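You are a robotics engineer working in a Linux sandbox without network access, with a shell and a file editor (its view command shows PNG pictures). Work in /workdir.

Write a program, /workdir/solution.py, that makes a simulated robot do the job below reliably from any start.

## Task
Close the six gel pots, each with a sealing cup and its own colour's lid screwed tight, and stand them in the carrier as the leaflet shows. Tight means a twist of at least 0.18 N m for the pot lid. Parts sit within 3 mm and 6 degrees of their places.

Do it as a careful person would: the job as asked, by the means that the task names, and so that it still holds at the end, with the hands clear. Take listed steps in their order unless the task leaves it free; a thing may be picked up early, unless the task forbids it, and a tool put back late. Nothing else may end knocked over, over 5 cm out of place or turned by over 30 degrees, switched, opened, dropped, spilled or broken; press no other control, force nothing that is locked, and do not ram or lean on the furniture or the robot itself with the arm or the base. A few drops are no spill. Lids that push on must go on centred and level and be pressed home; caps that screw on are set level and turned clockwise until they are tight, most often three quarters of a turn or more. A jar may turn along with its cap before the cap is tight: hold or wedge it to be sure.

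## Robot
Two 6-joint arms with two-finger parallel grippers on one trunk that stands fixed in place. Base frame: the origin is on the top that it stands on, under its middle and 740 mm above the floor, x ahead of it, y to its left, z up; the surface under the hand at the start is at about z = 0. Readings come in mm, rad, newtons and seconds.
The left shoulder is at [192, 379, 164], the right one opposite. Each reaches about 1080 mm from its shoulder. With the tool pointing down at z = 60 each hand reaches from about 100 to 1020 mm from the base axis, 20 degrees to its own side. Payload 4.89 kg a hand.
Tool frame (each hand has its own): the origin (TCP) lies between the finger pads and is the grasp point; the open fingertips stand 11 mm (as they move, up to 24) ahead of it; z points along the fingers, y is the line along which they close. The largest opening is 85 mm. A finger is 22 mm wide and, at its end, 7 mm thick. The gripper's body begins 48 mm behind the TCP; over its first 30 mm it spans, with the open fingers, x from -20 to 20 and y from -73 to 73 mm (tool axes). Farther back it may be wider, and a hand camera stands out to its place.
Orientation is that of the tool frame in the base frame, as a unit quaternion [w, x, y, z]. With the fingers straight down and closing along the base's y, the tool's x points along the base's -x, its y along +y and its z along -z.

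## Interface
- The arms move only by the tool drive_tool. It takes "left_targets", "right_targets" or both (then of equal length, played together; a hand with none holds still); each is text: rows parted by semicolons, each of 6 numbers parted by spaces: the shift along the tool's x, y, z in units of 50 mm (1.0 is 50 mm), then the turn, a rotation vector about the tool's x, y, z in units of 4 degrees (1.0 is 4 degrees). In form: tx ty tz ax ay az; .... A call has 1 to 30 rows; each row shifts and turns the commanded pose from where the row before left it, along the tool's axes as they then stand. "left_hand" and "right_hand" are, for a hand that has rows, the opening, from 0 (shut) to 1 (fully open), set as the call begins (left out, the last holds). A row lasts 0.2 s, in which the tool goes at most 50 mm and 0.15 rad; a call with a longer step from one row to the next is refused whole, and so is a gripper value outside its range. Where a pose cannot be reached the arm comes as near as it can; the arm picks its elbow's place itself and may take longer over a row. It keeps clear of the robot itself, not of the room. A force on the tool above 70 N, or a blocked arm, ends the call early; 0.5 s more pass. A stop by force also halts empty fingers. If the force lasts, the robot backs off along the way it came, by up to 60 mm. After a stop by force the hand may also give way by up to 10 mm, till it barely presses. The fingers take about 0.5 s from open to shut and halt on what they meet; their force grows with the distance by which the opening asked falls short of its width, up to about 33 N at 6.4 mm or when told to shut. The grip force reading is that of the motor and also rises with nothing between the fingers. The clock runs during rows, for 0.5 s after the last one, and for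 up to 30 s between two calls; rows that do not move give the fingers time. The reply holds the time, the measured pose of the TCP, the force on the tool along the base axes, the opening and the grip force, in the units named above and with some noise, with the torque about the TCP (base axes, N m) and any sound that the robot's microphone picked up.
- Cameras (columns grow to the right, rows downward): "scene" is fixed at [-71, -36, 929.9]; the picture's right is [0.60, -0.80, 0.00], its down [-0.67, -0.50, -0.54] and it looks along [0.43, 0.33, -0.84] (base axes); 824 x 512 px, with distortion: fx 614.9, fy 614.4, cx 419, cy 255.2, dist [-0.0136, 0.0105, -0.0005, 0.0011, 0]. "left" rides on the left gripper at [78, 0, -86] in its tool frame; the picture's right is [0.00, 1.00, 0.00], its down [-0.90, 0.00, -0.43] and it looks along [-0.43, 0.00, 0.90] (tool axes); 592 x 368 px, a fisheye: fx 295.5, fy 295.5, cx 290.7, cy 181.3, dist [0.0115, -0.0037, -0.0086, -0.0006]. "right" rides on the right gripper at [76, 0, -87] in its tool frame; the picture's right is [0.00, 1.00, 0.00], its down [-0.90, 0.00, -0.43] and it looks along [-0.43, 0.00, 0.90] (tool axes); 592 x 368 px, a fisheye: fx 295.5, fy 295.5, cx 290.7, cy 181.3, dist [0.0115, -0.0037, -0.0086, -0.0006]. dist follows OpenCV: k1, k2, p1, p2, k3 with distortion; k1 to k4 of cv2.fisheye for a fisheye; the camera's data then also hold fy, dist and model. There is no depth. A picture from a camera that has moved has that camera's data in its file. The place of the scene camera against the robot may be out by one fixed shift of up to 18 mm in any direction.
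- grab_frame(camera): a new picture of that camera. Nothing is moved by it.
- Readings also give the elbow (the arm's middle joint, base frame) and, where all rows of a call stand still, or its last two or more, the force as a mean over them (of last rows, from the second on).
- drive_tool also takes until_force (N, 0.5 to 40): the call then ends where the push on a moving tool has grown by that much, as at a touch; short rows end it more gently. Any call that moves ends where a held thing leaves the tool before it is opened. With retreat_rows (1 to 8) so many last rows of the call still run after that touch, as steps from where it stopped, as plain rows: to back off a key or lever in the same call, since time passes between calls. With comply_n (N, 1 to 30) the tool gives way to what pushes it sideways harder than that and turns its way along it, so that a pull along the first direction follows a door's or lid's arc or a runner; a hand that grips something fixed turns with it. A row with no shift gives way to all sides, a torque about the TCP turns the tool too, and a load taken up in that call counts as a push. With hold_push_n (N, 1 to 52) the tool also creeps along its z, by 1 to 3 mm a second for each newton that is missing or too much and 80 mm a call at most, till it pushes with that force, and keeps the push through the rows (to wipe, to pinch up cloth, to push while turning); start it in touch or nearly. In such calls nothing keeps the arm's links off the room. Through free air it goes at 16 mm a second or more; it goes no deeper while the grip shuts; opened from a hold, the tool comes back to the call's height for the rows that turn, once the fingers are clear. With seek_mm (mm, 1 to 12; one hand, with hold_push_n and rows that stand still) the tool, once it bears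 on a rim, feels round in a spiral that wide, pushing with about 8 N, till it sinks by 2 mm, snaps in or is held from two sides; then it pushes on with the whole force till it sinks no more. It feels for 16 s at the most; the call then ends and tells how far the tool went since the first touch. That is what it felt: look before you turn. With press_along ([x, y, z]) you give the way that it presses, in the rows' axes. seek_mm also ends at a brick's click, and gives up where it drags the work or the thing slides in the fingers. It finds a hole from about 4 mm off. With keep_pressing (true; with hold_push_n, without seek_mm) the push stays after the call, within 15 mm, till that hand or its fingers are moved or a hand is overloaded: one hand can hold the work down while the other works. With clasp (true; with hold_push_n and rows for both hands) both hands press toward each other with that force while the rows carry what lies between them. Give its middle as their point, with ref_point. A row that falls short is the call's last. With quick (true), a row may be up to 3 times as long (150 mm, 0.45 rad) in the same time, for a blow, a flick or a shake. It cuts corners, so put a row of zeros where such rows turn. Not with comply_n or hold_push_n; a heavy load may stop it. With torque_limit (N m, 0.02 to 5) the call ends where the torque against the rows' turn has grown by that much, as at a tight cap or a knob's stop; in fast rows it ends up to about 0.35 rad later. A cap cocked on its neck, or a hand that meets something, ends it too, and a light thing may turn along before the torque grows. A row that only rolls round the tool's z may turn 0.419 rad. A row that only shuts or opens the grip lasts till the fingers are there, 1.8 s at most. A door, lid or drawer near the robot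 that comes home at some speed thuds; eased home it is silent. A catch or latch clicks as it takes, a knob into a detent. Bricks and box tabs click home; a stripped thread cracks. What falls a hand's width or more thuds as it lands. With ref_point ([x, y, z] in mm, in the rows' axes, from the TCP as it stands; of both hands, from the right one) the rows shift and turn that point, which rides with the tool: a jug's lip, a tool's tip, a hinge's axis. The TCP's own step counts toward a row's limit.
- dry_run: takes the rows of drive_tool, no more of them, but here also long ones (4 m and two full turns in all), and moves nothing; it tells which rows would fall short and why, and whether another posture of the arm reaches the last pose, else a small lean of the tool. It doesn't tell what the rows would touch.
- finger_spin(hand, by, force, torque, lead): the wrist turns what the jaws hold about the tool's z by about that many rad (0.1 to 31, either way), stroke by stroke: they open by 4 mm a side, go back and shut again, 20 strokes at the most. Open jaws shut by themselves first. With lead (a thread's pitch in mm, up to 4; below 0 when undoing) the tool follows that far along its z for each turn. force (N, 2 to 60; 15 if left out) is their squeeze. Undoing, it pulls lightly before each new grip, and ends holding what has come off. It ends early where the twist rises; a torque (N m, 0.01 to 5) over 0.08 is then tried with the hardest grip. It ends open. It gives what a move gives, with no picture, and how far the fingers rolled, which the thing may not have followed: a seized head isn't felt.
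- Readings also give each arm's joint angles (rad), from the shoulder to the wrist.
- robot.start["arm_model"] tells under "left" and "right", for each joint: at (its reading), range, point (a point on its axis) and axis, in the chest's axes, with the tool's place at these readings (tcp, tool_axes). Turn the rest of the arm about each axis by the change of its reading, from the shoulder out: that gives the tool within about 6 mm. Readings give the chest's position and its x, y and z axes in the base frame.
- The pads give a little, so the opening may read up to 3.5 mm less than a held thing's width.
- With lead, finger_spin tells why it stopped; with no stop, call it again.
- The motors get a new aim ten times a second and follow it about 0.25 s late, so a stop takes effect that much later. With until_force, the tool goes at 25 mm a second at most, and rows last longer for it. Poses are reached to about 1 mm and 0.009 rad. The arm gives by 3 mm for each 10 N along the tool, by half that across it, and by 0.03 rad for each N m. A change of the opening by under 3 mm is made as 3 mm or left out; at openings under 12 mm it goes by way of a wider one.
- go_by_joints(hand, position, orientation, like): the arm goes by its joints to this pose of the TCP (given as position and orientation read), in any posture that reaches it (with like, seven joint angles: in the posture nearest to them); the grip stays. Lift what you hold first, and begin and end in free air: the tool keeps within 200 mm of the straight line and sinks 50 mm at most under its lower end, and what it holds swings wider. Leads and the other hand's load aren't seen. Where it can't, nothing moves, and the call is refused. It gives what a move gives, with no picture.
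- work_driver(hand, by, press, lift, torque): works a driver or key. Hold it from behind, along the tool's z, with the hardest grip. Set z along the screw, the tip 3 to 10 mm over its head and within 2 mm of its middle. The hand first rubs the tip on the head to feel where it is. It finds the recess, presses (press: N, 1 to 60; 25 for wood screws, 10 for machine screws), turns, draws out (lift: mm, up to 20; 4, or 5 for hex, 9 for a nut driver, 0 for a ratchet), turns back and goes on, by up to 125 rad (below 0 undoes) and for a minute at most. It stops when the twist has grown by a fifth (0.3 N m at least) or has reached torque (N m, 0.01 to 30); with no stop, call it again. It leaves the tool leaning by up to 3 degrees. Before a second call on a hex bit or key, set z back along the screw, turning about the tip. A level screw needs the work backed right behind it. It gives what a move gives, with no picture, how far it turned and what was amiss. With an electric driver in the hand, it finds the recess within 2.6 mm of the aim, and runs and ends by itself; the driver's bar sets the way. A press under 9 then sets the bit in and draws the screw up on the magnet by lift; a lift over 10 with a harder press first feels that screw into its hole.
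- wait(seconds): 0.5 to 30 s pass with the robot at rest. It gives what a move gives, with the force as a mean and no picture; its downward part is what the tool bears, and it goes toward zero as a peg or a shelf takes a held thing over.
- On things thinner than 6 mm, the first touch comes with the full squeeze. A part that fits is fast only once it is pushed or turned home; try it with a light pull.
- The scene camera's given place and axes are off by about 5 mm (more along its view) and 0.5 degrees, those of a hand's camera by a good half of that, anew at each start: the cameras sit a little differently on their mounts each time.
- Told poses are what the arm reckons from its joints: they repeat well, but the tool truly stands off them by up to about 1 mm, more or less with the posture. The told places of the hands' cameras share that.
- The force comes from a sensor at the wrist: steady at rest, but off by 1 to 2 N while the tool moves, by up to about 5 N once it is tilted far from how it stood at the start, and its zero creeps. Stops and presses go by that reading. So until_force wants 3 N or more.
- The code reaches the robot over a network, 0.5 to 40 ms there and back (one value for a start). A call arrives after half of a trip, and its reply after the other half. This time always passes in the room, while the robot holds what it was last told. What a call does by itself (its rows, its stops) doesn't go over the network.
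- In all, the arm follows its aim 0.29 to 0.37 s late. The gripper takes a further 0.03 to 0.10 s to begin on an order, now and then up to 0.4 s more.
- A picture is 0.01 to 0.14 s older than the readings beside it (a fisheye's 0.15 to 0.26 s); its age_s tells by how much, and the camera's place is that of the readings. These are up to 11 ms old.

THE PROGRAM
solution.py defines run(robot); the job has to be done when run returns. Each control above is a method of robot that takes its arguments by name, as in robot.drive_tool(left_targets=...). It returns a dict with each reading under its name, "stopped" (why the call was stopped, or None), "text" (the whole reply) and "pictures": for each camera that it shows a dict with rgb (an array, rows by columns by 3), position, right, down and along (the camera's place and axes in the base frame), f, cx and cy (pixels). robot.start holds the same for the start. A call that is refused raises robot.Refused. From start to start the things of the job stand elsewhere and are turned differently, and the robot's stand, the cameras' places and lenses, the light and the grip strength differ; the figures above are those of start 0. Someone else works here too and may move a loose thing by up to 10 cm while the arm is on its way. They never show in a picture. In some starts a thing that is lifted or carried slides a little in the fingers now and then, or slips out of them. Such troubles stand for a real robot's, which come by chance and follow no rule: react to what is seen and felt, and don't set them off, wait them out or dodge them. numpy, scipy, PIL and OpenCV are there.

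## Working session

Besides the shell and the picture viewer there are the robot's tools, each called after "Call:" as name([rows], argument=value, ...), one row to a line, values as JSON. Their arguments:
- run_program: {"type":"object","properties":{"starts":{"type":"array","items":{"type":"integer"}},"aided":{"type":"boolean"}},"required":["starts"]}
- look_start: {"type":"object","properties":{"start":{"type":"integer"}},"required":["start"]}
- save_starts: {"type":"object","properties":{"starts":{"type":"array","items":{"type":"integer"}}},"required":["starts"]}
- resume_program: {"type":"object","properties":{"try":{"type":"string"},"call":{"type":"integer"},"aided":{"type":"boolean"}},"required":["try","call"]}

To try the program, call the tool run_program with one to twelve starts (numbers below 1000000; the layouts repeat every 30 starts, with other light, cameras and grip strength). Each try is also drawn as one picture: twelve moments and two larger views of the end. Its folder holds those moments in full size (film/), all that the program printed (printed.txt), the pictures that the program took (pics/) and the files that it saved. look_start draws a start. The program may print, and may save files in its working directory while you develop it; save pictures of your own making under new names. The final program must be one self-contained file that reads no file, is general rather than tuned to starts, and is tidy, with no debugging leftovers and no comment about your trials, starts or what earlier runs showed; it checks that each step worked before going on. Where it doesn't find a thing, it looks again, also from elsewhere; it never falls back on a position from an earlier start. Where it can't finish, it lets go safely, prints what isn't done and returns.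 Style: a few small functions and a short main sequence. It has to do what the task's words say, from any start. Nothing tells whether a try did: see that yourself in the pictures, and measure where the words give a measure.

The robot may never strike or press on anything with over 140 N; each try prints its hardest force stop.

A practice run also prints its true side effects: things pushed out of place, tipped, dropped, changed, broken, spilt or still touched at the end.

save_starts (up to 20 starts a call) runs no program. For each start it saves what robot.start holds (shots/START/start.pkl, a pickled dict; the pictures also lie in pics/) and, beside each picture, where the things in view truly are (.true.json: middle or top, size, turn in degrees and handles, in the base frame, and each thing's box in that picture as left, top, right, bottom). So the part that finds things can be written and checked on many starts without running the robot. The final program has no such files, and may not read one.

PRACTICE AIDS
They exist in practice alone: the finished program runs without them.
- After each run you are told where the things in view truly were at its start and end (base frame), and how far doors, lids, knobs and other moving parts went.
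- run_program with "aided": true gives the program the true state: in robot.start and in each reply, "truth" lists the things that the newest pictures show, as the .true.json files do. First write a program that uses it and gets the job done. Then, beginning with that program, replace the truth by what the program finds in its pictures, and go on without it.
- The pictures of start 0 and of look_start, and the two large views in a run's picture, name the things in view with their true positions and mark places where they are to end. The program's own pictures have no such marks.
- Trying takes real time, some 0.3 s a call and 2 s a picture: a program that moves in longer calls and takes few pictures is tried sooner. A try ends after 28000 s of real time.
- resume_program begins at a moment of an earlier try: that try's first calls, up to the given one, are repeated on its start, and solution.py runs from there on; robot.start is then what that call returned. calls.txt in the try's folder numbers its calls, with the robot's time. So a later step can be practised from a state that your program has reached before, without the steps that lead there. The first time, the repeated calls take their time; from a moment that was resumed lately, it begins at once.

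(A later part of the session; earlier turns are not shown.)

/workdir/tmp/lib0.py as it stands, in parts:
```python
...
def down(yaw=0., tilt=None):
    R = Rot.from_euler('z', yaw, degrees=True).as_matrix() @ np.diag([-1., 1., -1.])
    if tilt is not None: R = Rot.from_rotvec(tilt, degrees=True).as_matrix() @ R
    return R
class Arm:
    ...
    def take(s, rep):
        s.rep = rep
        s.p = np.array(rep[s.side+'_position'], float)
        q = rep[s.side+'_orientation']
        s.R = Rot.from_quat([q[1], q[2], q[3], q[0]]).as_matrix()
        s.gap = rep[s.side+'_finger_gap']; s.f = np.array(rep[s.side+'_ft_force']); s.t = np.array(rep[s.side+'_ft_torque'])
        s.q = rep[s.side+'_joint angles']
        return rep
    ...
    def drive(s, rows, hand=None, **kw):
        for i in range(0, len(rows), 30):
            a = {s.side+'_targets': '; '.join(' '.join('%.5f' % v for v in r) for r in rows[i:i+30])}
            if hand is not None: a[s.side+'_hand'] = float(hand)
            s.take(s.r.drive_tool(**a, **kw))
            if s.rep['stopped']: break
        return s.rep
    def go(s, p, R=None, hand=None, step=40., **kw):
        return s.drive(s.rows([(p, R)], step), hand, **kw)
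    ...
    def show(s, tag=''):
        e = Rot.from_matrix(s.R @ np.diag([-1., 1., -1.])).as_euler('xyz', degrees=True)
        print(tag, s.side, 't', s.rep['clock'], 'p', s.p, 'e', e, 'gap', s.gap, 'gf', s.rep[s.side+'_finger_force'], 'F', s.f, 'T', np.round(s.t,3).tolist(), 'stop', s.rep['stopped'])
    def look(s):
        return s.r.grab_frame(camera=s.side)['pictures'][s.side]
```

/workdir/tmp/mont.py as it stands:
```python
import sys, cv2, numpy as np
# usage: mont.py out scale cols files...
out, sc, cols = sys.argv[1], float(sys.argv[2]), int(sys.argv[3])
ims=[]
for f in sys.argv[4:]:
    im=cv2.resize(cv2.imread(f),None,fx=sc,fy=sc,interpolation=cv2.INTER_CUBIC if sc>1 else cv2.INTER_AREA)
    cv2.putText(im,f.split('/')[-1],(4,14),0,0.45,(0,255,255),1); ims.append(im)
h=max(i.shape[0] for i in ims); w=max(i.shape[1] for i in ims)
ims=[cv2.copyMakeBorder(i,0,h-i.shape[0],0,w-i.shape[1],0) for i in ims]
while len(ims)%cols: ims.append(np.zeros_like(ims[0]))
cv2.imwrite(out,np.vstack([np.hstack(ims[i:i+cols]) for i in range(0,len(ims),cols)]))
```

View /workdir/tmp/a.png

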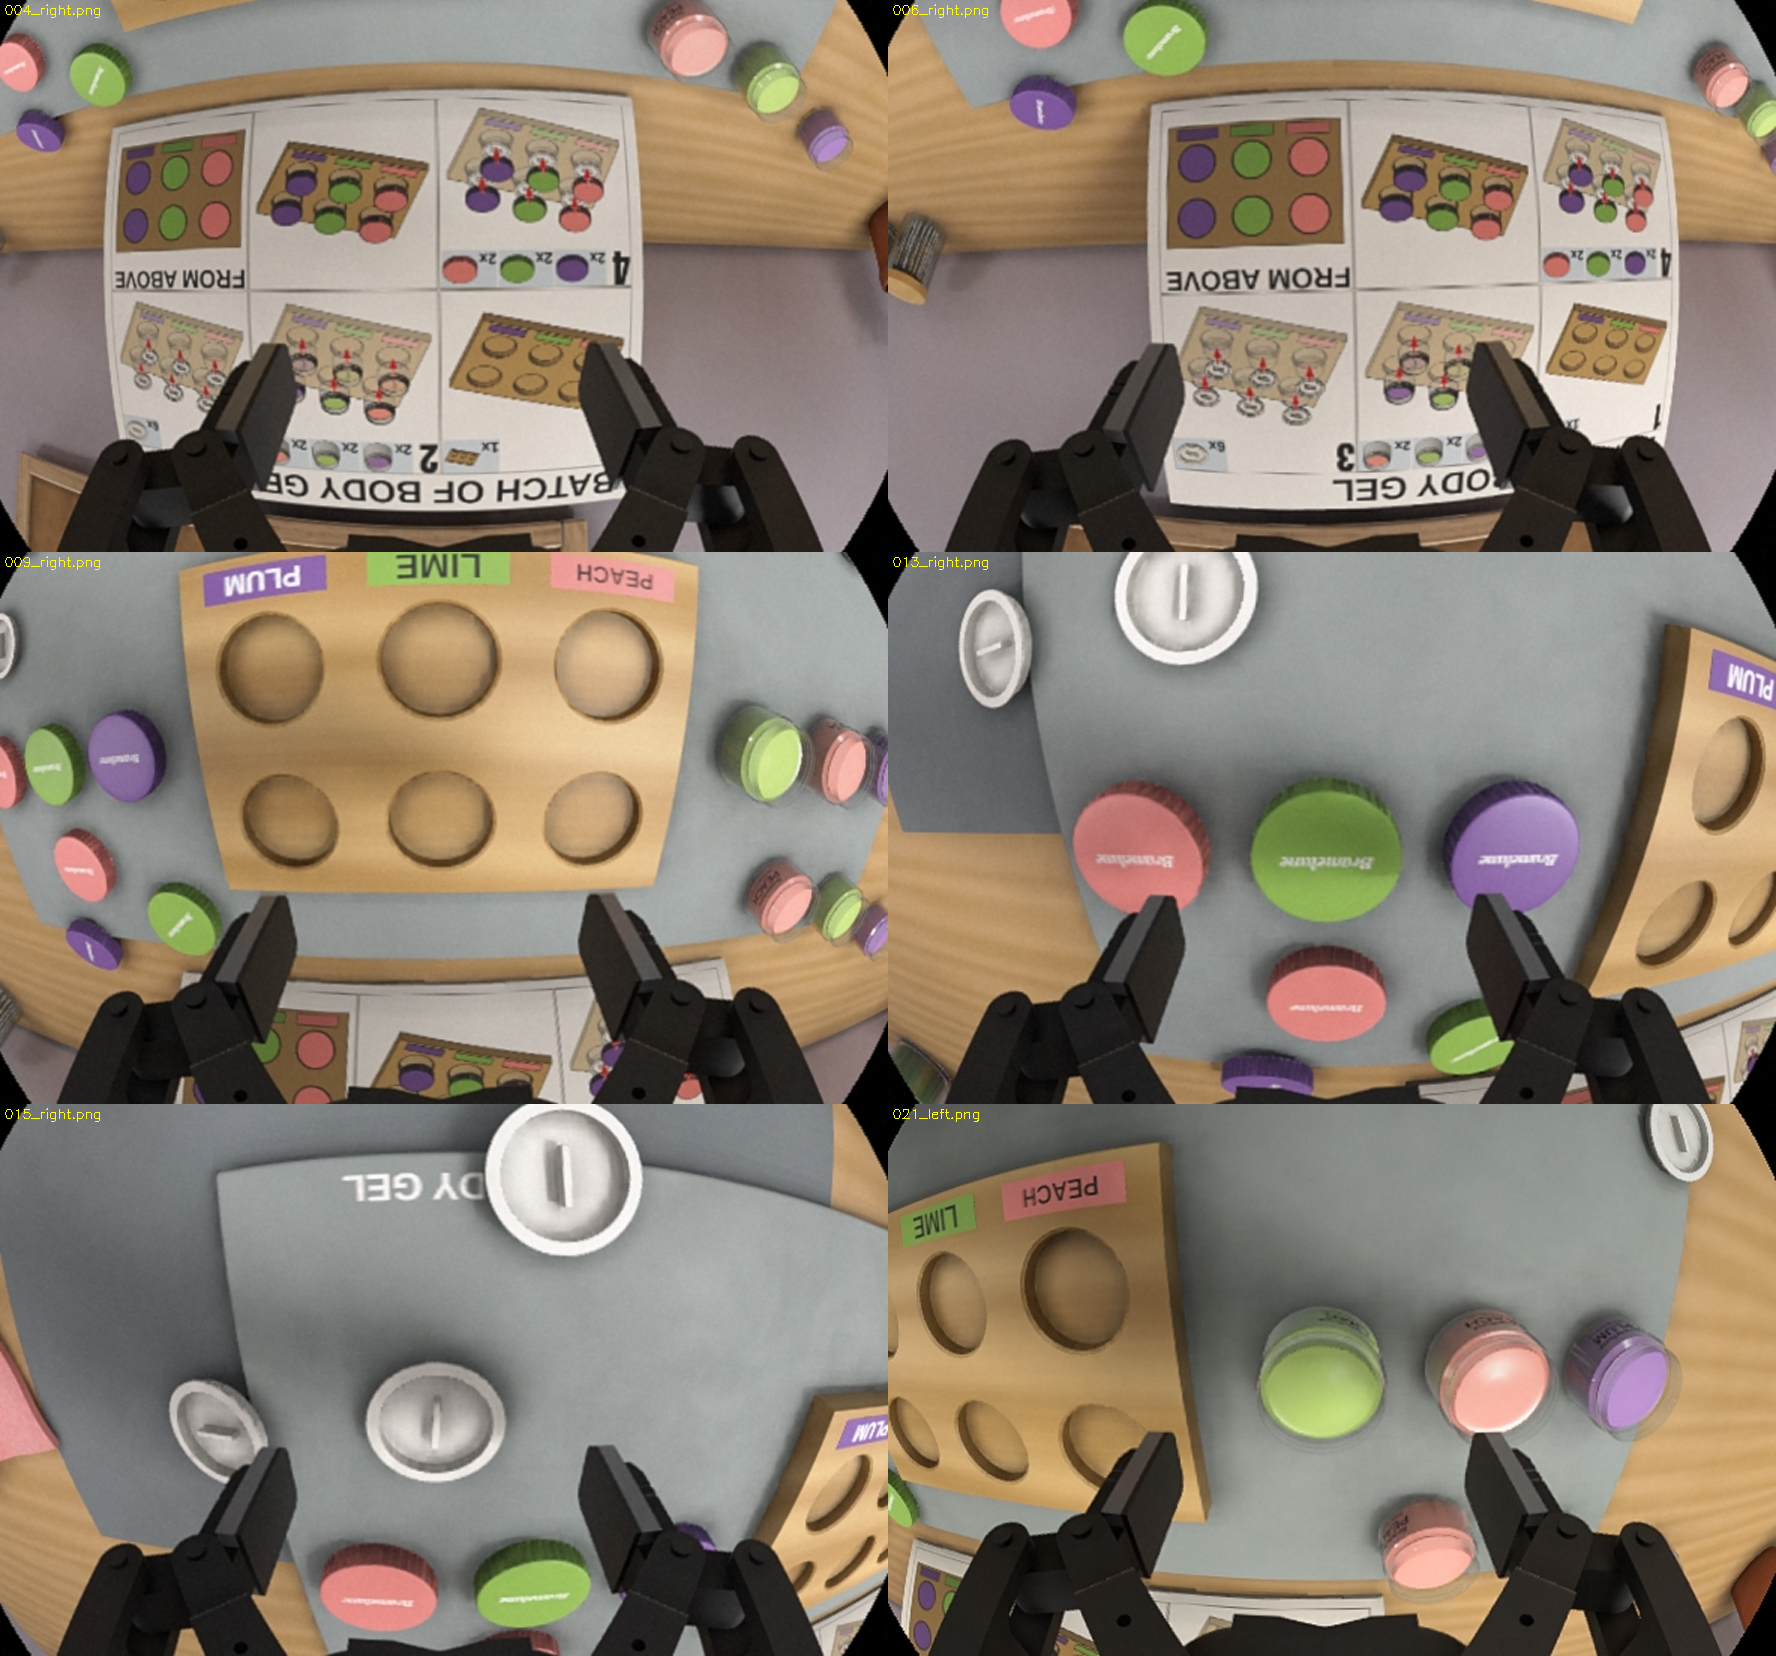

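```bash
cd /workdir; ls runs/004_start0/film; python3 -c "
import cv2,numpy as np
P='runs/004_start0/pics/'
a=cv2.imread(P+'015_right.png')[0:260,100:440]; b=cv2.imread(P+'021_left.png')[100:360,220:560]
cv2.imwrite('tmp/a.png',cv2.resize(np.hstack([a,b]),None,fx=2.6,fy=2.6,interpolation=cv2.INTER_CUBIC))
print(cv2.imread('runs/004_start0/film.png').shape)"
```

```text
00_0s.png
01_0s.png
02_7s.png
03_7s.png
04_7s.png
05_13s.png
06_13s.png
07_18s.png
08_18s.png
09_18s.png
10_18s.png
11_18s.png
(1000, 1280, 3)
```

View /workdir/tmp/a.png

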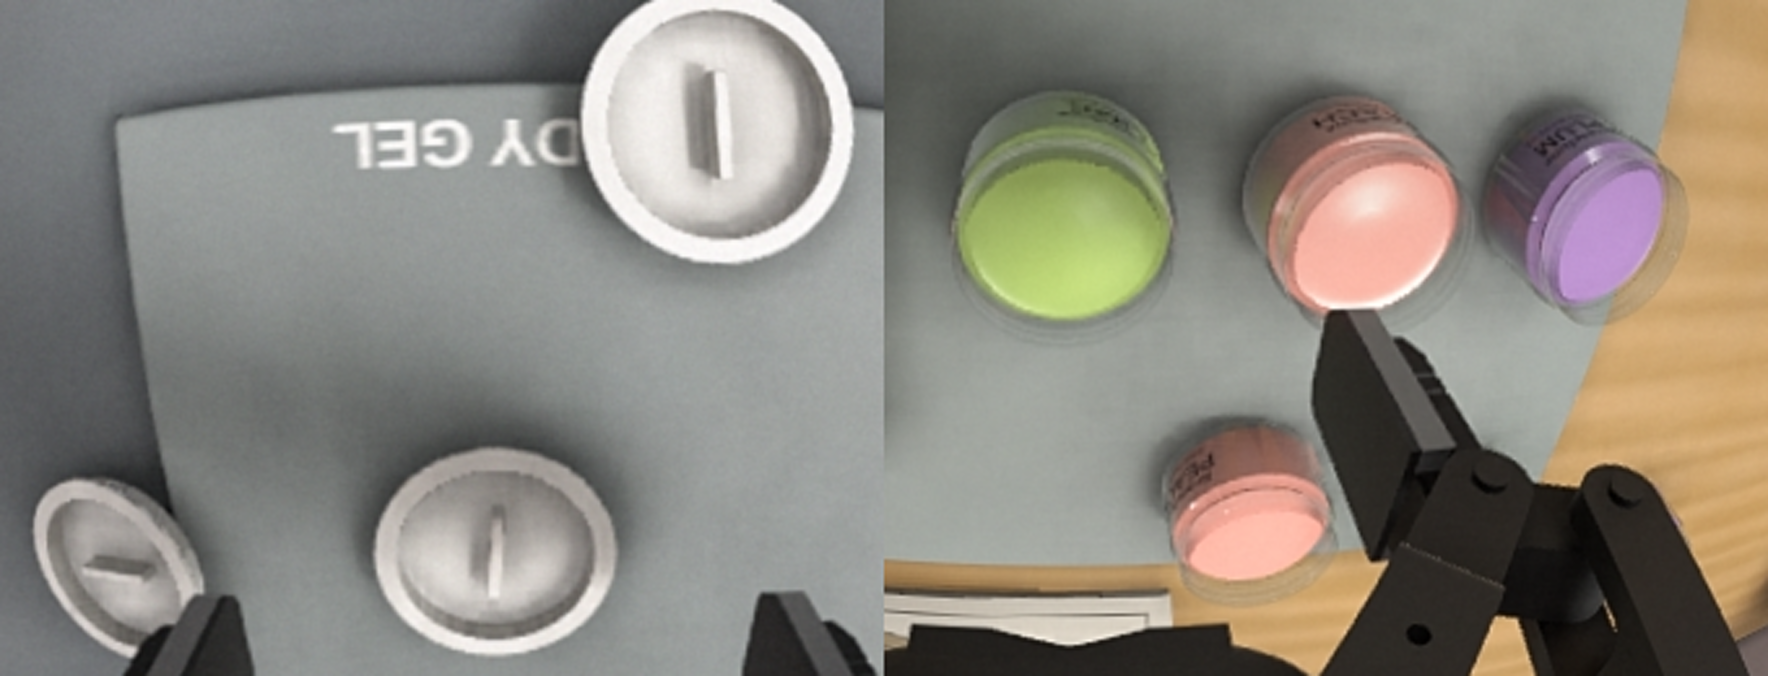

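View /workdir/runs/004_start0/film.png

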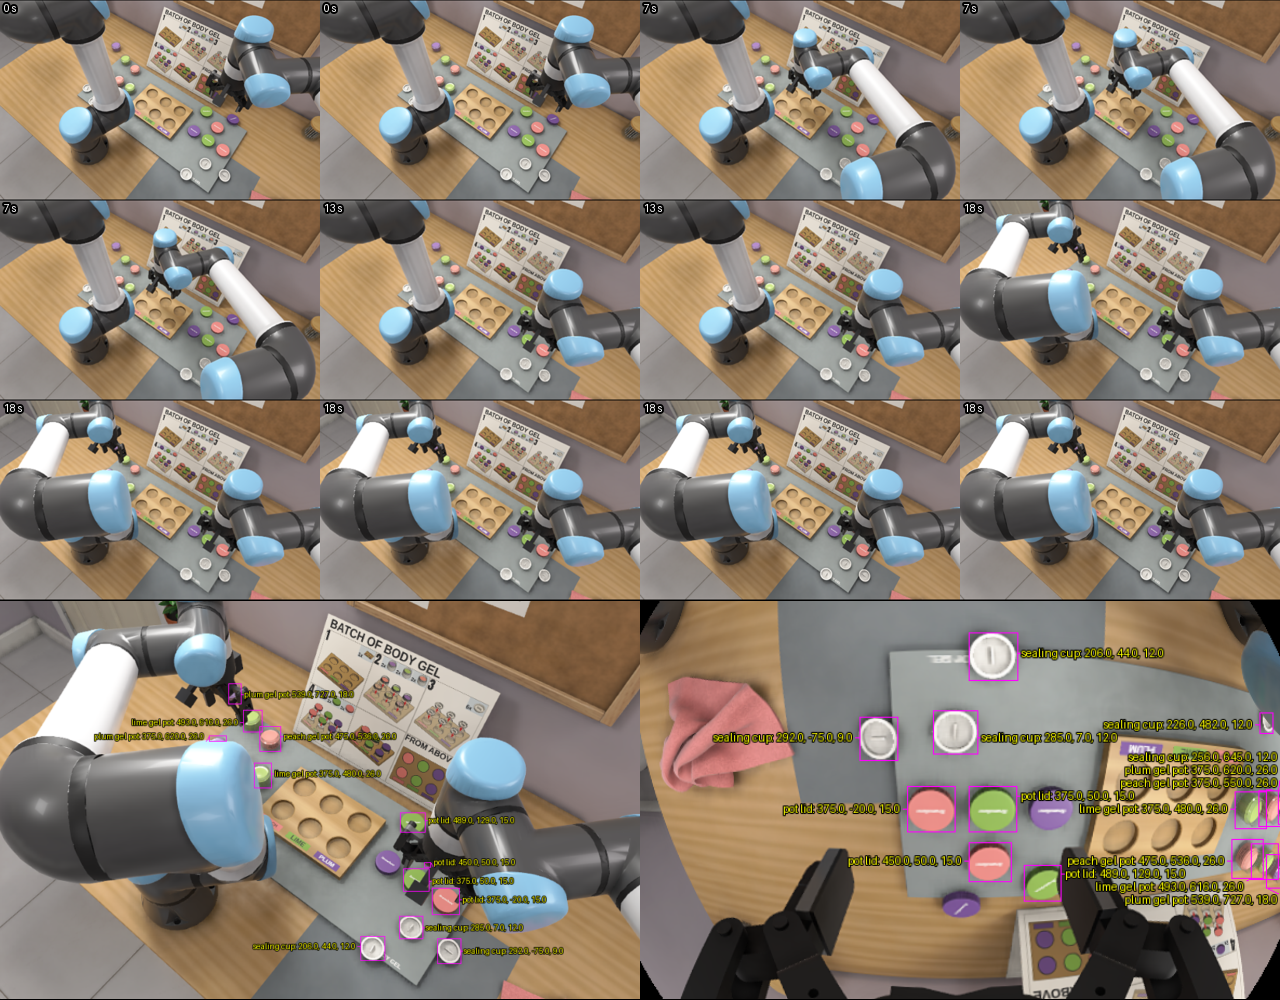

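```bash
cd /workdir; cat > tmp/cam.py <<'E'
import json, cv2, numpy as np
np.set_printoptions(precision=2, suppress=True, linewidth=160)
def load(f):
    f=f.replace('.png','')
    d=json.load(open(f+'.json')); d={k:(np.array(v) if isinstance(v,list) else v) for k,v in d.items()}
    d['rgb']=cv2.imread(f+'.png')[...,::-1].copy(); return d
def project(p, X):
    X=np.asarray(X,float); d=X-p['position']
    x,y,z=d@p['right'],d@p['down'],d@p['along']; k=p['dist']
    if p['model']=='fisheye':
        r=np.hypot(x,y)+1e-9; t=np.arctan2(r,z); t2=t*t
        s=t*(1+t2*(k[0]+t2*(k[1]+t2*(k[2]+t2*k[3]))))/r; u,v=x*s,y*s
    else:
        a,b=x/z,y/z; r2=a*a+b*b; s=1+r2*(k[0]+r2*(k[1]+r2*k[4]))
        u=a*s+2*k[2]*a*b+k[3]*(r2+2*a*a); v=b*s+k[2]*(r2+2*b*b)+2*k[3]*a*b
    return np.stack([p['f']*u+p['cx'],p['fy']*v+p['cy']],-1)
def ortho(p, x0,x1,y0,y1,z,res=1.):
    # rows: x from x1 down to x0, cols: y from y1 down to y0
    xs=np.arange(x1,x0,-res); ys=np.arange(y1,y0,-res)
    X,Y=np.meshgrid(xs,ys,indexing='ij'); uv=project(p,np.stack([X,Y,np.full_like(X,z)],-1)).astype(np.float32)
    return cv2.remap(p['rgb'],uv[...,0],uv[...,1],cv2.INTER_CUBIC)
def grid(im,x0,x1,y0,y1,res,step=20):
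    im=im[...,::-1].copy()
    for x in np.arange(np.ceil(x0/step)*step,x1,step):
        r=int(round((x1-x)/res)); cv2.line(im,(0,r),(8,r),(0,0,255),1); cv2.putText(im,'%d'%x,(10,r+4),0,0.35,(0,0,255),1)
        for y in np.arange(np.ceil(y0/step)*step,y1,step):
            cv2.circle(im,(int(round((y1-y)/res)),r),1,(0,0,255),-1)
    for y in np.arange(np.ceil(y0/step)*step,y1,step):
        c=int(round((y1-y)/res)); cv2.putText(im,'%d'%y,(c-10,12),0,0.35,(0,0,255),1)
    return im
E
python3 -c "
import sys; sys.path.insert(0,'tmp')
from cam import *
P='runs/004_start0/pics/'
b=(280,500,160,440)
ims=[grid(ortho(load(P+f),*b,24,0.35),*b,0.35) for f in ('009_right','013_right','021_left','011_right')]
cv2.imwrite('tmp/a.png',np.vstack([np.hstack(ims[:2]),np.hstack(ims[2:])]))
"
```

```text
(no output)
```

View /workdir/tmp/a.png

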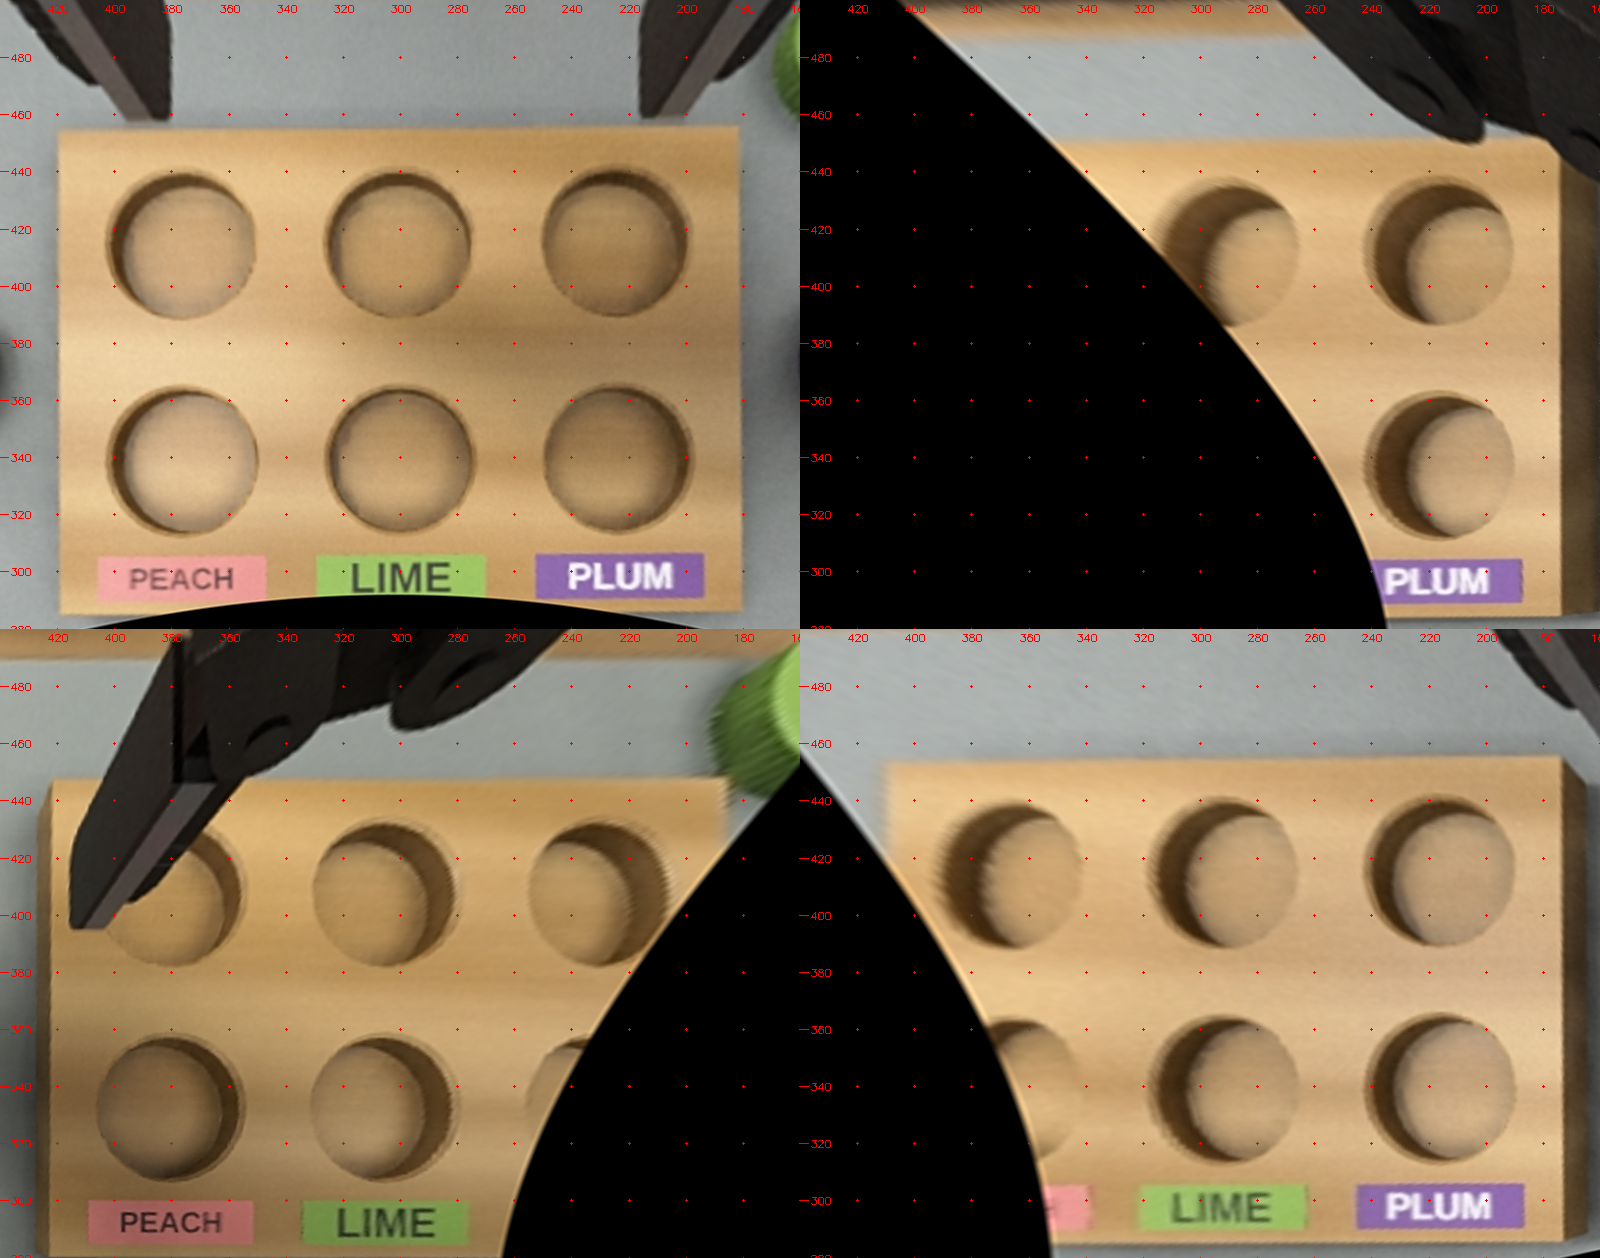

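```bash
cd /workdir; cat tmp/lib0.py > solution.py; cat >> solution.py <<'E'
def tr(rep, name, near=None):
    for t in rep.get('truth', []):
        if name in t['name'] and (near is None or np.hypot(t['centre'][0]-near[0], t['centre'][1]-near[1]) < 40): print('   truth', t)
def run(robot):
    L, R = Arm(robot, 'left'), Arm(robot, 'right')
    R.go([385, -250, 300], down(0)); L.take(R.rep)
    L.go([400, 600, 250], down(0))
    for p, yaw, tilt in (([400,300,200],0,None),([400,300,110],0,None),([375,340,130],90,None),([375,260,130],-90,None),([375,300,130],-150,None),([420,300,150],-60,[0,10,0]),([420,100,150],-60,None),([400,60,150],0,None),([420,500,150],0,None),([420,500,150],60,None),([420,500,150],-60,None)):
        L.go(p, down(yaw, tilt)); L.drive([np.zeros(6)]*2); L.show('view'); L.look()
    print(L.rep['text'])
    L.go([440, 680, 120], down(0))
    for g in (85, 70, 60, 50, 46, 30, 15, 0):
        L.go([262, 260, 120] , down(0), hand=g/85) if g == 85 else None
        L.go([255, 230, 40], down(0), hand=g/85)
        L.drive([np.zeros(6)]*2)
        L.go([255, 230, 10], down(0), step=1.5, until_force=3); L.show('touch %d' % g)
        L.take(robot.wait(seconds=0.5)); L.show('   rest')
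        if g == 85: print(L.rep['text'])
        L.go([255, 230, 45], down(0))
    L.go([375, 300, 100], down(0))
    for p in ([375,262],[337,300]):
        L.go(p+[55], down(0)); L.go(p+[25], down(0), step=1.5, until_force=3); L.take(robot.wait(seconds=0.5)); L.show('carrier'); L.go(p+[55], down(0))
    L.go([375, 300, 100], down(0), hand=1)
E
```

```text
(no output)
```

Call:
run_program(starts=[0], aided=true)

```text
start 0: the program ran to its end; ended at 121 s after 87 calls; force stops 0; side effects: none; picture: runs/005_start0/film.png
truly, at the start (base frame, mm): peach gel pot middle [475.0, 536.0, 26.0], turned -27.0 degrees; sealing cup middle [226.0, 482.0, 12.0], turned 17.0 degrees; peach gel pot middle [375.0, 550.0, 26.0], turned -90.0 degrees; sealing cup middle [285.0, 7.0, 12.0], turned -4.0 degrees; lime gel pot middle [493.0, 616.0, 26.0], turned 161.0 degrees; sealing cup middle [220.0, 566.0, 12.0], turned -21.0 degrees; lime gel pot middle [375.0, 480.0, 26.0], turned -115.0 degrees; sealing cup middle [292.0, -75.0, 9.0], turned -87.0 degrees; plum gel pot middle [539.0, 727.0, 18.0], turned 133.0 degrees; sealing cup middle [256.0, 645.0, 12.0], turned -155.0 degrees; plum gel pot middle [375.0, 620.0, 26.0], turned -65.0 degrees; sealing cup middle [206.0, 44.0, 12.0], turned -175.0 degrees; pot lid middle [450.0, 50.0, 15.0], turned -90.0 degrees; pot lid middle [375.0, -20.0, 15.0], turned -90.0 degrees; pot lid middle [489.0, 129.0, 15.0], turned -51.0 degrees; pot lid middle [375.0, 50.0, 15.0], turned -90.0 degrees
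truly, at the end (base frame, mm): peach gel pot middle [475.0, 536.0, 26.0], turned -27.0 degrees; sealing cup middle [226.0, 482.0, 12.0], turned 17.0 degrees; peach gel pot middle [375.0, 550.0, 26.0], turned -90.0 degrees; sealing cup middle [285.0, 7.0, 12.0], turned -4.0 degrees; lime gel pot middle [493.0, 616.0, 26.0], turned 161.0 degrees; sealing cup middle [220.0, 566.0, 12.0], turned -21.0 degrees; lime gel pot middle [375.0, 480.0, 26.0], turned -115.0 degrees; sealing cup middle [292.0, -75.0, 9.0], turned -87.0 degrees; plum gel pot middle [539.0, 727.0, 18.0], turned 133.0 degrees; sealing cup middle [256.0, 645.0, 12.0], turned -155.0 degrees; plum gel pot middle [375.0, 620.0, 26.0], turned -65.0 degrees; sealing cup middle [206.0, 44.0, 12.0], turned -175.0 degrees; pot lid middle [450.0, 50.0, 15.0], turned -90.0 degrees; pot lid middle [375.0, -20.0, 15.0], turned -90.0 degrees; pot lid middle [489.0, 129.0, 15.0], turned -51.0 degrees; pot lid middle [375.0, 50.0, 15.0], turned -90.0 degrees
 the row's line, as far along as the tool got
   rest left t 73.9 p [255.2 229.6  27.3] e [ 0.11 -0.34  0.11] gap 60.4 gf 0.0 F [0.5 0.4 0.8] T [-0.06, 0.09, 0.02] stop None
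touch 50 left t 79.8 p [255.7 229.   29.2] e [-0.11  0.11  0.11] gap 50.4 gf 0.0 F [1.1 0.4 0.6] T [-0.06, 0.12, -0.01] stop stopped in row 10 (left hand): the force on the tool changed by as much as was asked; the commanded pose now lies on the row's line, as far along as the tool got
   rest left t 80.8 p [255.7 229.1  29.2] e [-0.23  0.11  0.11] gap 50.4 gf 0.2 F [0.8 0.9 0.5] T [-0.09, 0.12, 0.0] stop None
touch 46 left t 86.0 p [255.2 229.9  29.9] e [ 0.23  0.34 -0.23] gap 46.4 gf 0.0 F [0.5 0.4 0.8] T [-0.05, 0.08, 0.01] stop stopped in row 9 (left hand): the force on the tool changed by as much as was asked; the commanded pose now lies on the row's line, as far along as the tool got
   rest left t 87.0 p [255.3 229.9  30. ] e [ 0.23  0.34 -0.23] gap 46.4 gf 0.1 F [0.3 0.7 0.6] T [-0.09, 0.05, 0.02] stop None
touch 30 left t 92.6 p [255.2 229.7  31.8] e [ 0.   -0.23 -0.23] gap 30.4 gf 0.1 F [1.1 0.6 1.6] T [-0.04, 0.18, 0.01] stop stopped in row 8 (left hand): the force on the tool changed by as much as was asked; the commanded pose now lies on the row's line, as far along as the tool got
   rest left t 93.6 p [255.2 229.7  31.8] e [ 0.12 -0.23 -0.23] gap 30.4 gf 0.1 F [0.8 0.7 1.3] T [-0.07, 0.15, 0.01] stop None
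touch 15 left t 98.4 p [255.1 230.2  32.6] e [ 0.   -0.23 -0.23] gap 15.6 gf 0.1 F [0.8 0.9 0.7] T [-0.16, 0.09, 0.01] stop stopped in row 7 (left hand): the force on the tool changed by as much as was asked; the commanded pose now lies on the row's line, as far along as the tool got
   rest left t 99.4 p [255.1 230.2  32.6] e [ 0.12 -0.23 -0.23] gap 15.6 gf 0.0 F [0.7 0.3 0.7] T [-0.06, 0.11, 0.02] stop None
touch 0 left t 105.0 p [255.6 229.2  32.1] e [ 0.11 -0.11 -0.11] gap 0.0 gf 23.8 F [0.2 0.3 1.8] T [-0.04, 0.05, 0.01] stop stopped in row 9 (left hand): the force on the tool changed by as much as was asked; the commanded pose now lies on the row's line, as far along as the tool got
   rest left t 106.0 p [255.6 229.2  32.2] e [ 0.11 -0.11 -0.11] gap 0.0 gf 23.3 F [ 0.6 -0.2  1.4] T [0.01, 0.08, 0.0] stop None
carrier left t 112.3 p [374.8 261.8  47.9] e [ 0.   -0.23 -0.23] gap 0.0 gf 22.5 F [ 0.7 -0.2  1.1] T [0.06, 0.1, 0.0] stop None
carrier left t 118.7 p [337.6 300.2  38.2] e [ 0.34  0.11 -0.11] gap 0.0 gf 23.7 F [1.1 0.6 0.2] T [-0.08, 0.15, 0.02] stop None
```

```bash
cd /workdir; grep -E "^view|rest|allow" runs/005_start0/printed.txt | cut -c1-130; ls runs/005_start0/pics | grep png | tr '\n' ' '; python3 tmp/mont.py tmp/a.png 0.85 3 $(ls runs/005_start0/pics/*left.png | tail -n +2)
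```

```text
view left t 7.9 p [399.9 300.4 200.4] e [0. 0. 0.] gap 85.1 gf 0.1 F [0.8 0.4 0.8] T [-0.06, 0.14, 0.0] stop None
view left t 10.2 p [400.2 299.9 110.3] e [0. 0. 0.] gap 85.1 gf 0.0 F [0.5 0.5 0.2] T [-0.07, 0.07, 0.01] stop None
view left t 14.3 p [375.2 340.  129.7] e [-0.16  0.32 89.84] gap 85.1 gf 0.0 F [0.8 0.  0.5] T [0.01, 0.11, -0.01] stop None
view left t 20.6 p [375.  260.  129.2] e [ -0.16   0.   -89.92] gap 85.1 gf 0.0 F [0.7 0.7 0.8] T [-0.11, 0.1, -0.01] stop None
view left t 23.9 p [375.2 299.7 130.1] e [   0.14    0.08 -149.87] gap 85.1 gf 0.0 F [0.5 0.1 1.1] T [0.0, 0.06, -0.01] stop None
view left t 28.1 p [420.1 299.9 149.9] e [ -8.87   5.21 -60.38] gap 85.1 gf 0.0 F [1.1 0.1 0.6] T [-0.02, 0.15, -0.01] stop None
view left t 30.8 p [419.4 100.4 150. ] e [  0.1    0.06 -60.  ] gap 85.1 gf 0.1 F [ 0.4 -0.1  0.4] T [0.01, 0.07, 0.0] stop None
view left t 34.1 p [400.4  59.6 149.3] e [ 0.12 -0.23 -0.34] gap 85.1 gf 0.0 F [0.9 0.9 0.6] T [-0.13, 0.14, 0.0] stop None
view left t 38.2 p [417.9 499.6 149.3] e [ 0.11 -0.    0.23] gap 85.1 gf 0.0 F [ 0.8 -0.1  0.8] T [0.02, 0.09, -0.01] stop None
view left t 41.6 p [420.1 500.5 150. ] e [ 0.11  0.2  60.1 ] gap 85.1 gf 0.1 F [ 0.5 -0.4 -0.1] T [0.06, 0.07, 0.0] stop None
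view left t 46.3 p [420.4 500.4 150.3] e [  0.04   0.16 -60.26] gap 85.1 gf 0.1 F [0.6 0.1 0.7] T [-0.01, 0.08, 0.0] stop None
left joints allow a turn about the tool's z of: [1.396, -4.712]
   rest left t 58.9 p [255.  230.   19.1] e [-0.12  0.23 -0.46] gap 85.1 gf 0.0 F [0.4 0.2 1.1] T [-0.04, 0.09, 0.01] stop None
   rest left t 66.6 p [255.4 229.3  24.5] e [-0.11  0.23  0.11] gap 70.5 gf 0.3 F [0.1 0.7 0.9] T [-0.07, 0.0, 0.0] stop None
   rest left t 73.9 p [255.2 229.6  27.3] e [ 0.11 -0.34  0.11] gap 60.4 gf 0.0 F [0.5 0.4 0.8] T [-0.06, 0.09, 0.02] stop None
   rest left t 80.8 p [255.7 229.1  29.2] e [-0.23  0.11  0.11] gap 50.4 gf 0.2 F [0.8 0.9 0.5] T [-0.09, 0.12, 0.0] stop None
   rest left t 87.0 p [255.3 229.9  30. ] e [ 0.23  0.34 -0.23] gap 46.4 gf 0.1 F [0.3 0.7 0.6] T [-0.09, 0.05, 0.02] stop None
   rest left t 93.6 p [255.2 229.7  31.8] e [ 0.12 -0.23 -0.23] gap 30.4 gf 0.1 F [0.8 0.7 1.3] T [-0.07, 0.15, 0.01] stop None
   rest left t 99.4 p [255.1 230.2  32.6] e [ 0.12 -0.23 -0.23] gap 15.6 gf 0.0 F [0.7 0.3 0.7] T [-0.06, 0.11, 0.02] stop None
   rest left t 106.0 p [255.6 229.2  32.2] e [ 0.11 -0.11 -0.11] gap 0.0 gf 23.3 F [ 0.6 -0.2  1.4] T [0.01, 0.08, 0.0] stop None
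000_left.png 000_right.png 000_scene.png 006_left.png 009_left.png 013_left.png 017_left.png 020_left.png 024_left.png 027_left.png 031_left.png 035_left.png 038_left.png 042_left.png 
```

View /workdir/tmp/a.png

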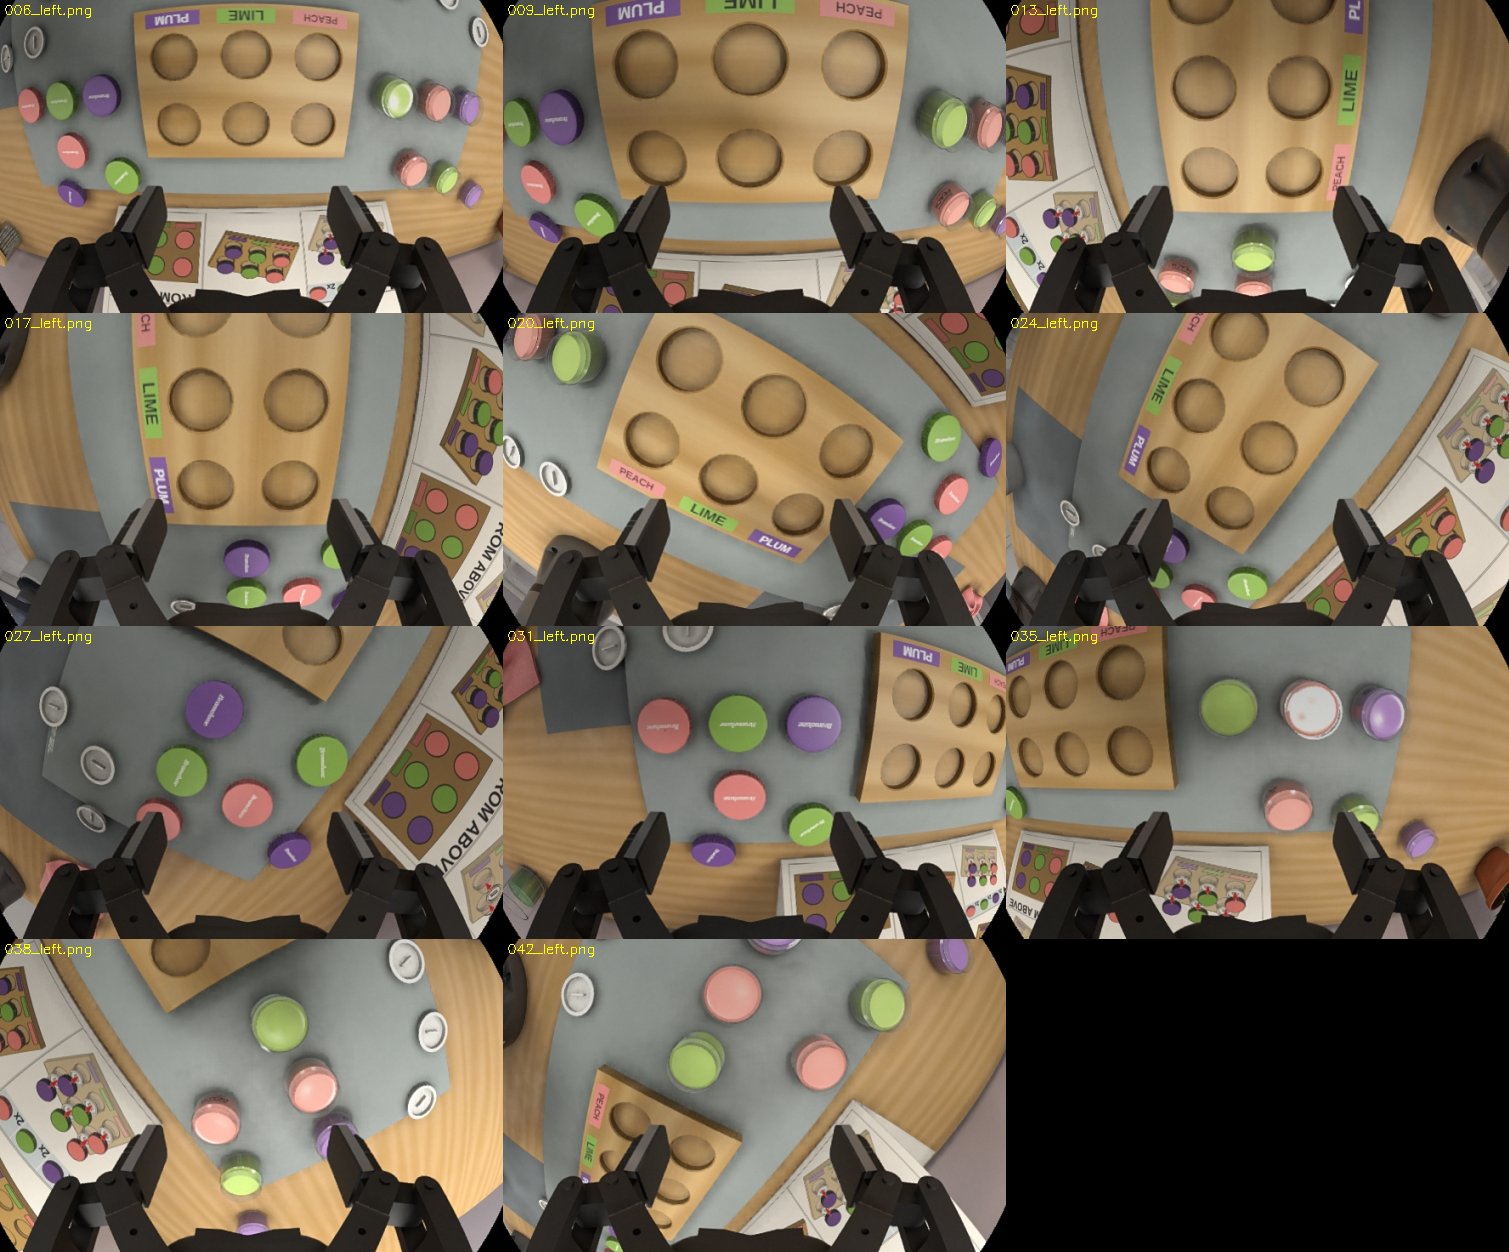

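```bash
cd /workdir; python3 -c "
import sys; sys.path.insert(0,'tmp')
from cam import *
P='runs/005_start0/pics/'
rows=[]
def row(c,z,fs,h=38):
    b=(c[0]-h,c[0]+h,c[1]-h,c[1]+h)
    return np.hstack([ortho(load(P+f+'_left'),*b,z,0.25)[...,::-1] for f in fs])
rows=[row((337.5,300),24,['006','009','013','017','020']),row((412.5,375),24,['006','009','013','020','035']),row((375,550),33,['006','009','035','038','042']),row((375,50),21,['006','009','017','027','031'])]
cv2.imwrite('tmp/a.png',np.vstack(rows))
"
```

```text
(no output)
```

View /workdir/tmp/a.png

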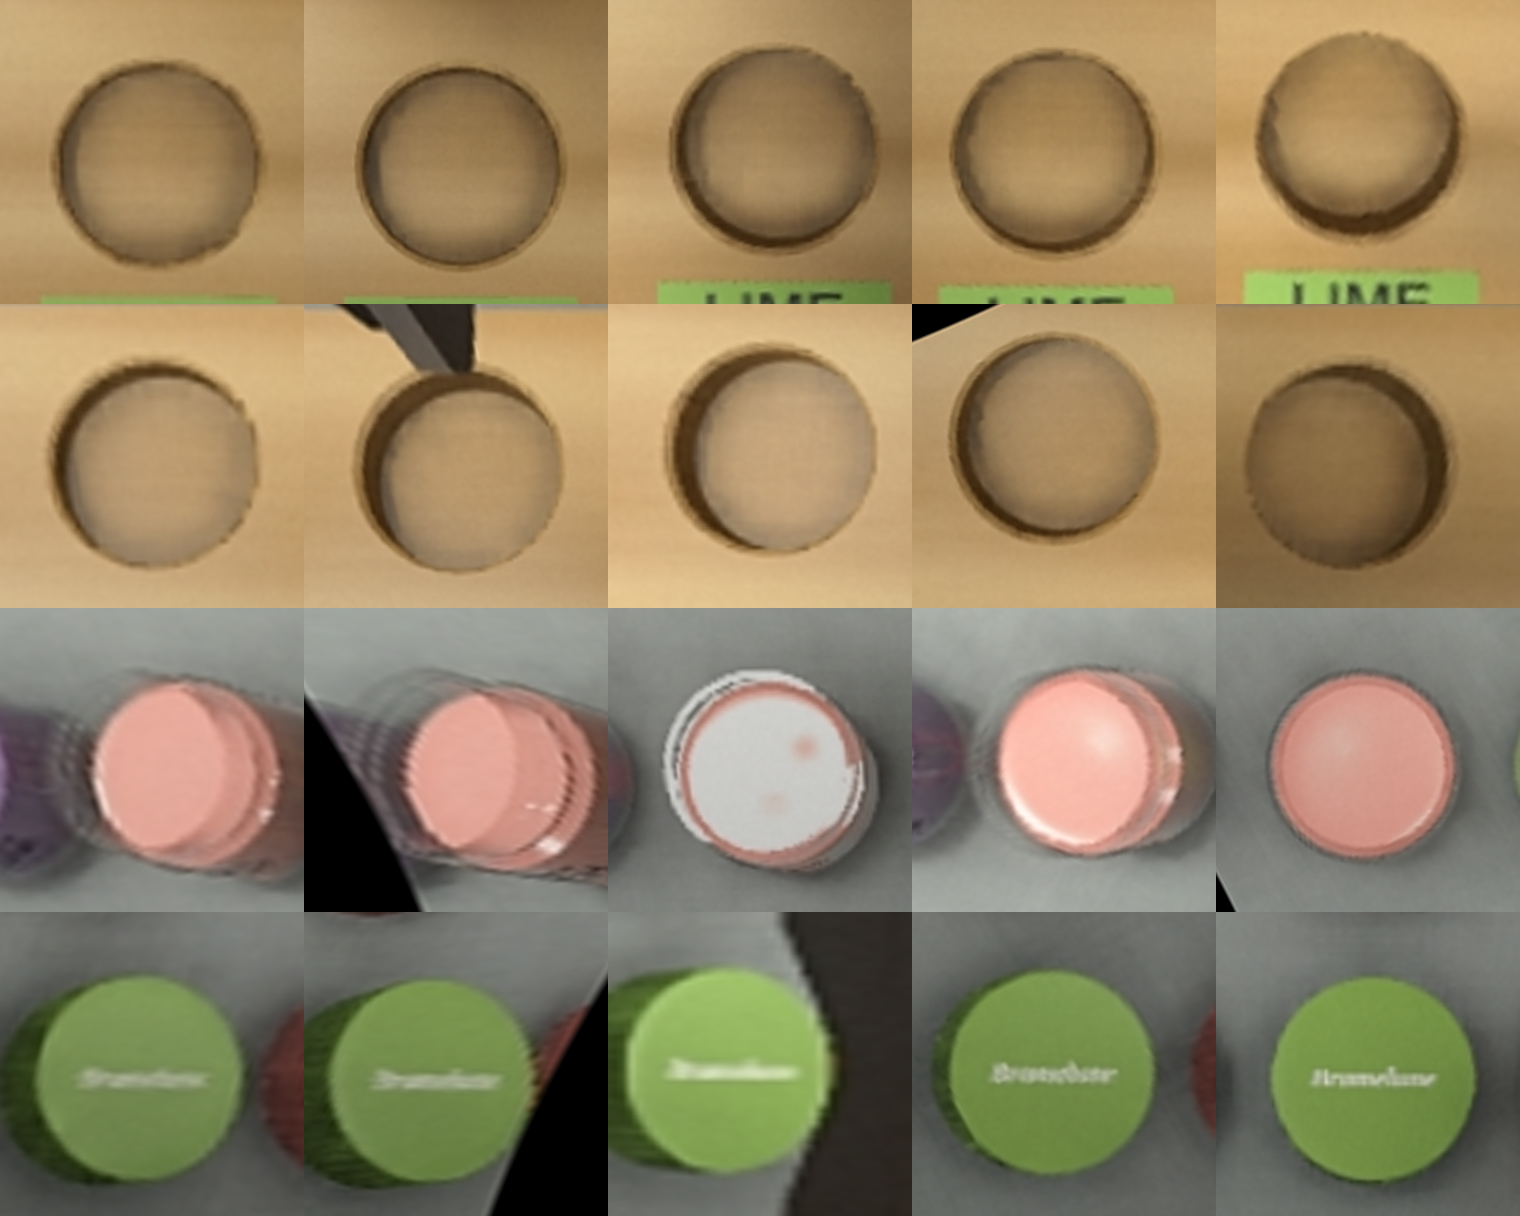

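```bash
cd /workdir; cat >> tmp/lib0.py <<'E'
def tr(rep, name, near=None):
    for t in rep.get('truth', []):
        if name in t['name'] and (near is None or np.hypot(t['centre'][0]-near[0], t['centre'][1]-near[1]) < 40): print('   truth', t['name'], t['centre'], 'yaw', t['yaw'], 'tilt', t['tilt'], t['foot_top_z'], {k:v for k,v in t.items() if k not in ('name','centre','yaw','tilt','foot_top_z','box','size')})
Z = np.zeros(6)
E
cat tmp/lib0.py > solution.py; cat >> solution.py <<'E'
def run(robot):
    L, R = Arm(robot, 'left'), Arm(robot, 'right')
    R.go([385, -250, 300], down(0)); L.take(R.rep)
    H = [337.5, 300]
    L.go([375, 480, 150], down(0), hand=64/85)
    L.go([375, 480, 80], down(0)); L.go([375, 480, 44], down(0), step=10); L.show('at pot')
    L.drive([Z]*3, hand=0.0); L.show('closed'); L.look()
    L.go([375, 480, 80], down(0), step=15); L.show('lifted'); tr(robot.grab_frame(camera='left'), 'pot', (375,480))
    L.go(H+[80], down(0), step=25); L.go(H+[64], down(0), step=10); L.show('above'); tr(robot.grab_frame(camera='left'), 'pot', H)
    L.go(H+[46], down(0), step=1.5, until_force=5); L.show('down'); tr(robot.grab_frame(camera='left'), 'pot', H)
    L.drive([Z]*3, hand=64/85); L.show('open')
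    L.go(H+[120], down(0), step=20); tr(robot.grab_frame(camera='left'), 'pot', H)
    # cup
    C = [285, 7]
    L.go(C+[120], down(0), hand=60/85); L.go(C+[50], down(0)); L.go(C+[34], down(0), step=6); L.show('at cup')
    L.drive([Z]*3, hand=43/85); L.show('closed'); tr(robot.grab_frame(camera='left'), 'cup', C)
    L.go(C+[100], down(0), step=15); L.show('lifted'); tr(robot.grab_frame(camera='left'), 'cup', C)
    L.go(H+[100], down(0), step=30); L.go(H+[80], down(0), step=10); L.show('above'); tr(robot.grab_frame(camera='left'), '', H)
    L.go(H+[62], down(0), step=1., until_force=4); L.show('down'); tr(robot.grab_frame(camera='left'), '', H)
    L.drive([Z]*3, hand=60/85); L.show('open')
    L.go(H+[120], down(0), step=20); tr(robot.grab_frame(camera='left'), '', H)
E
```

```text
(no output)
```

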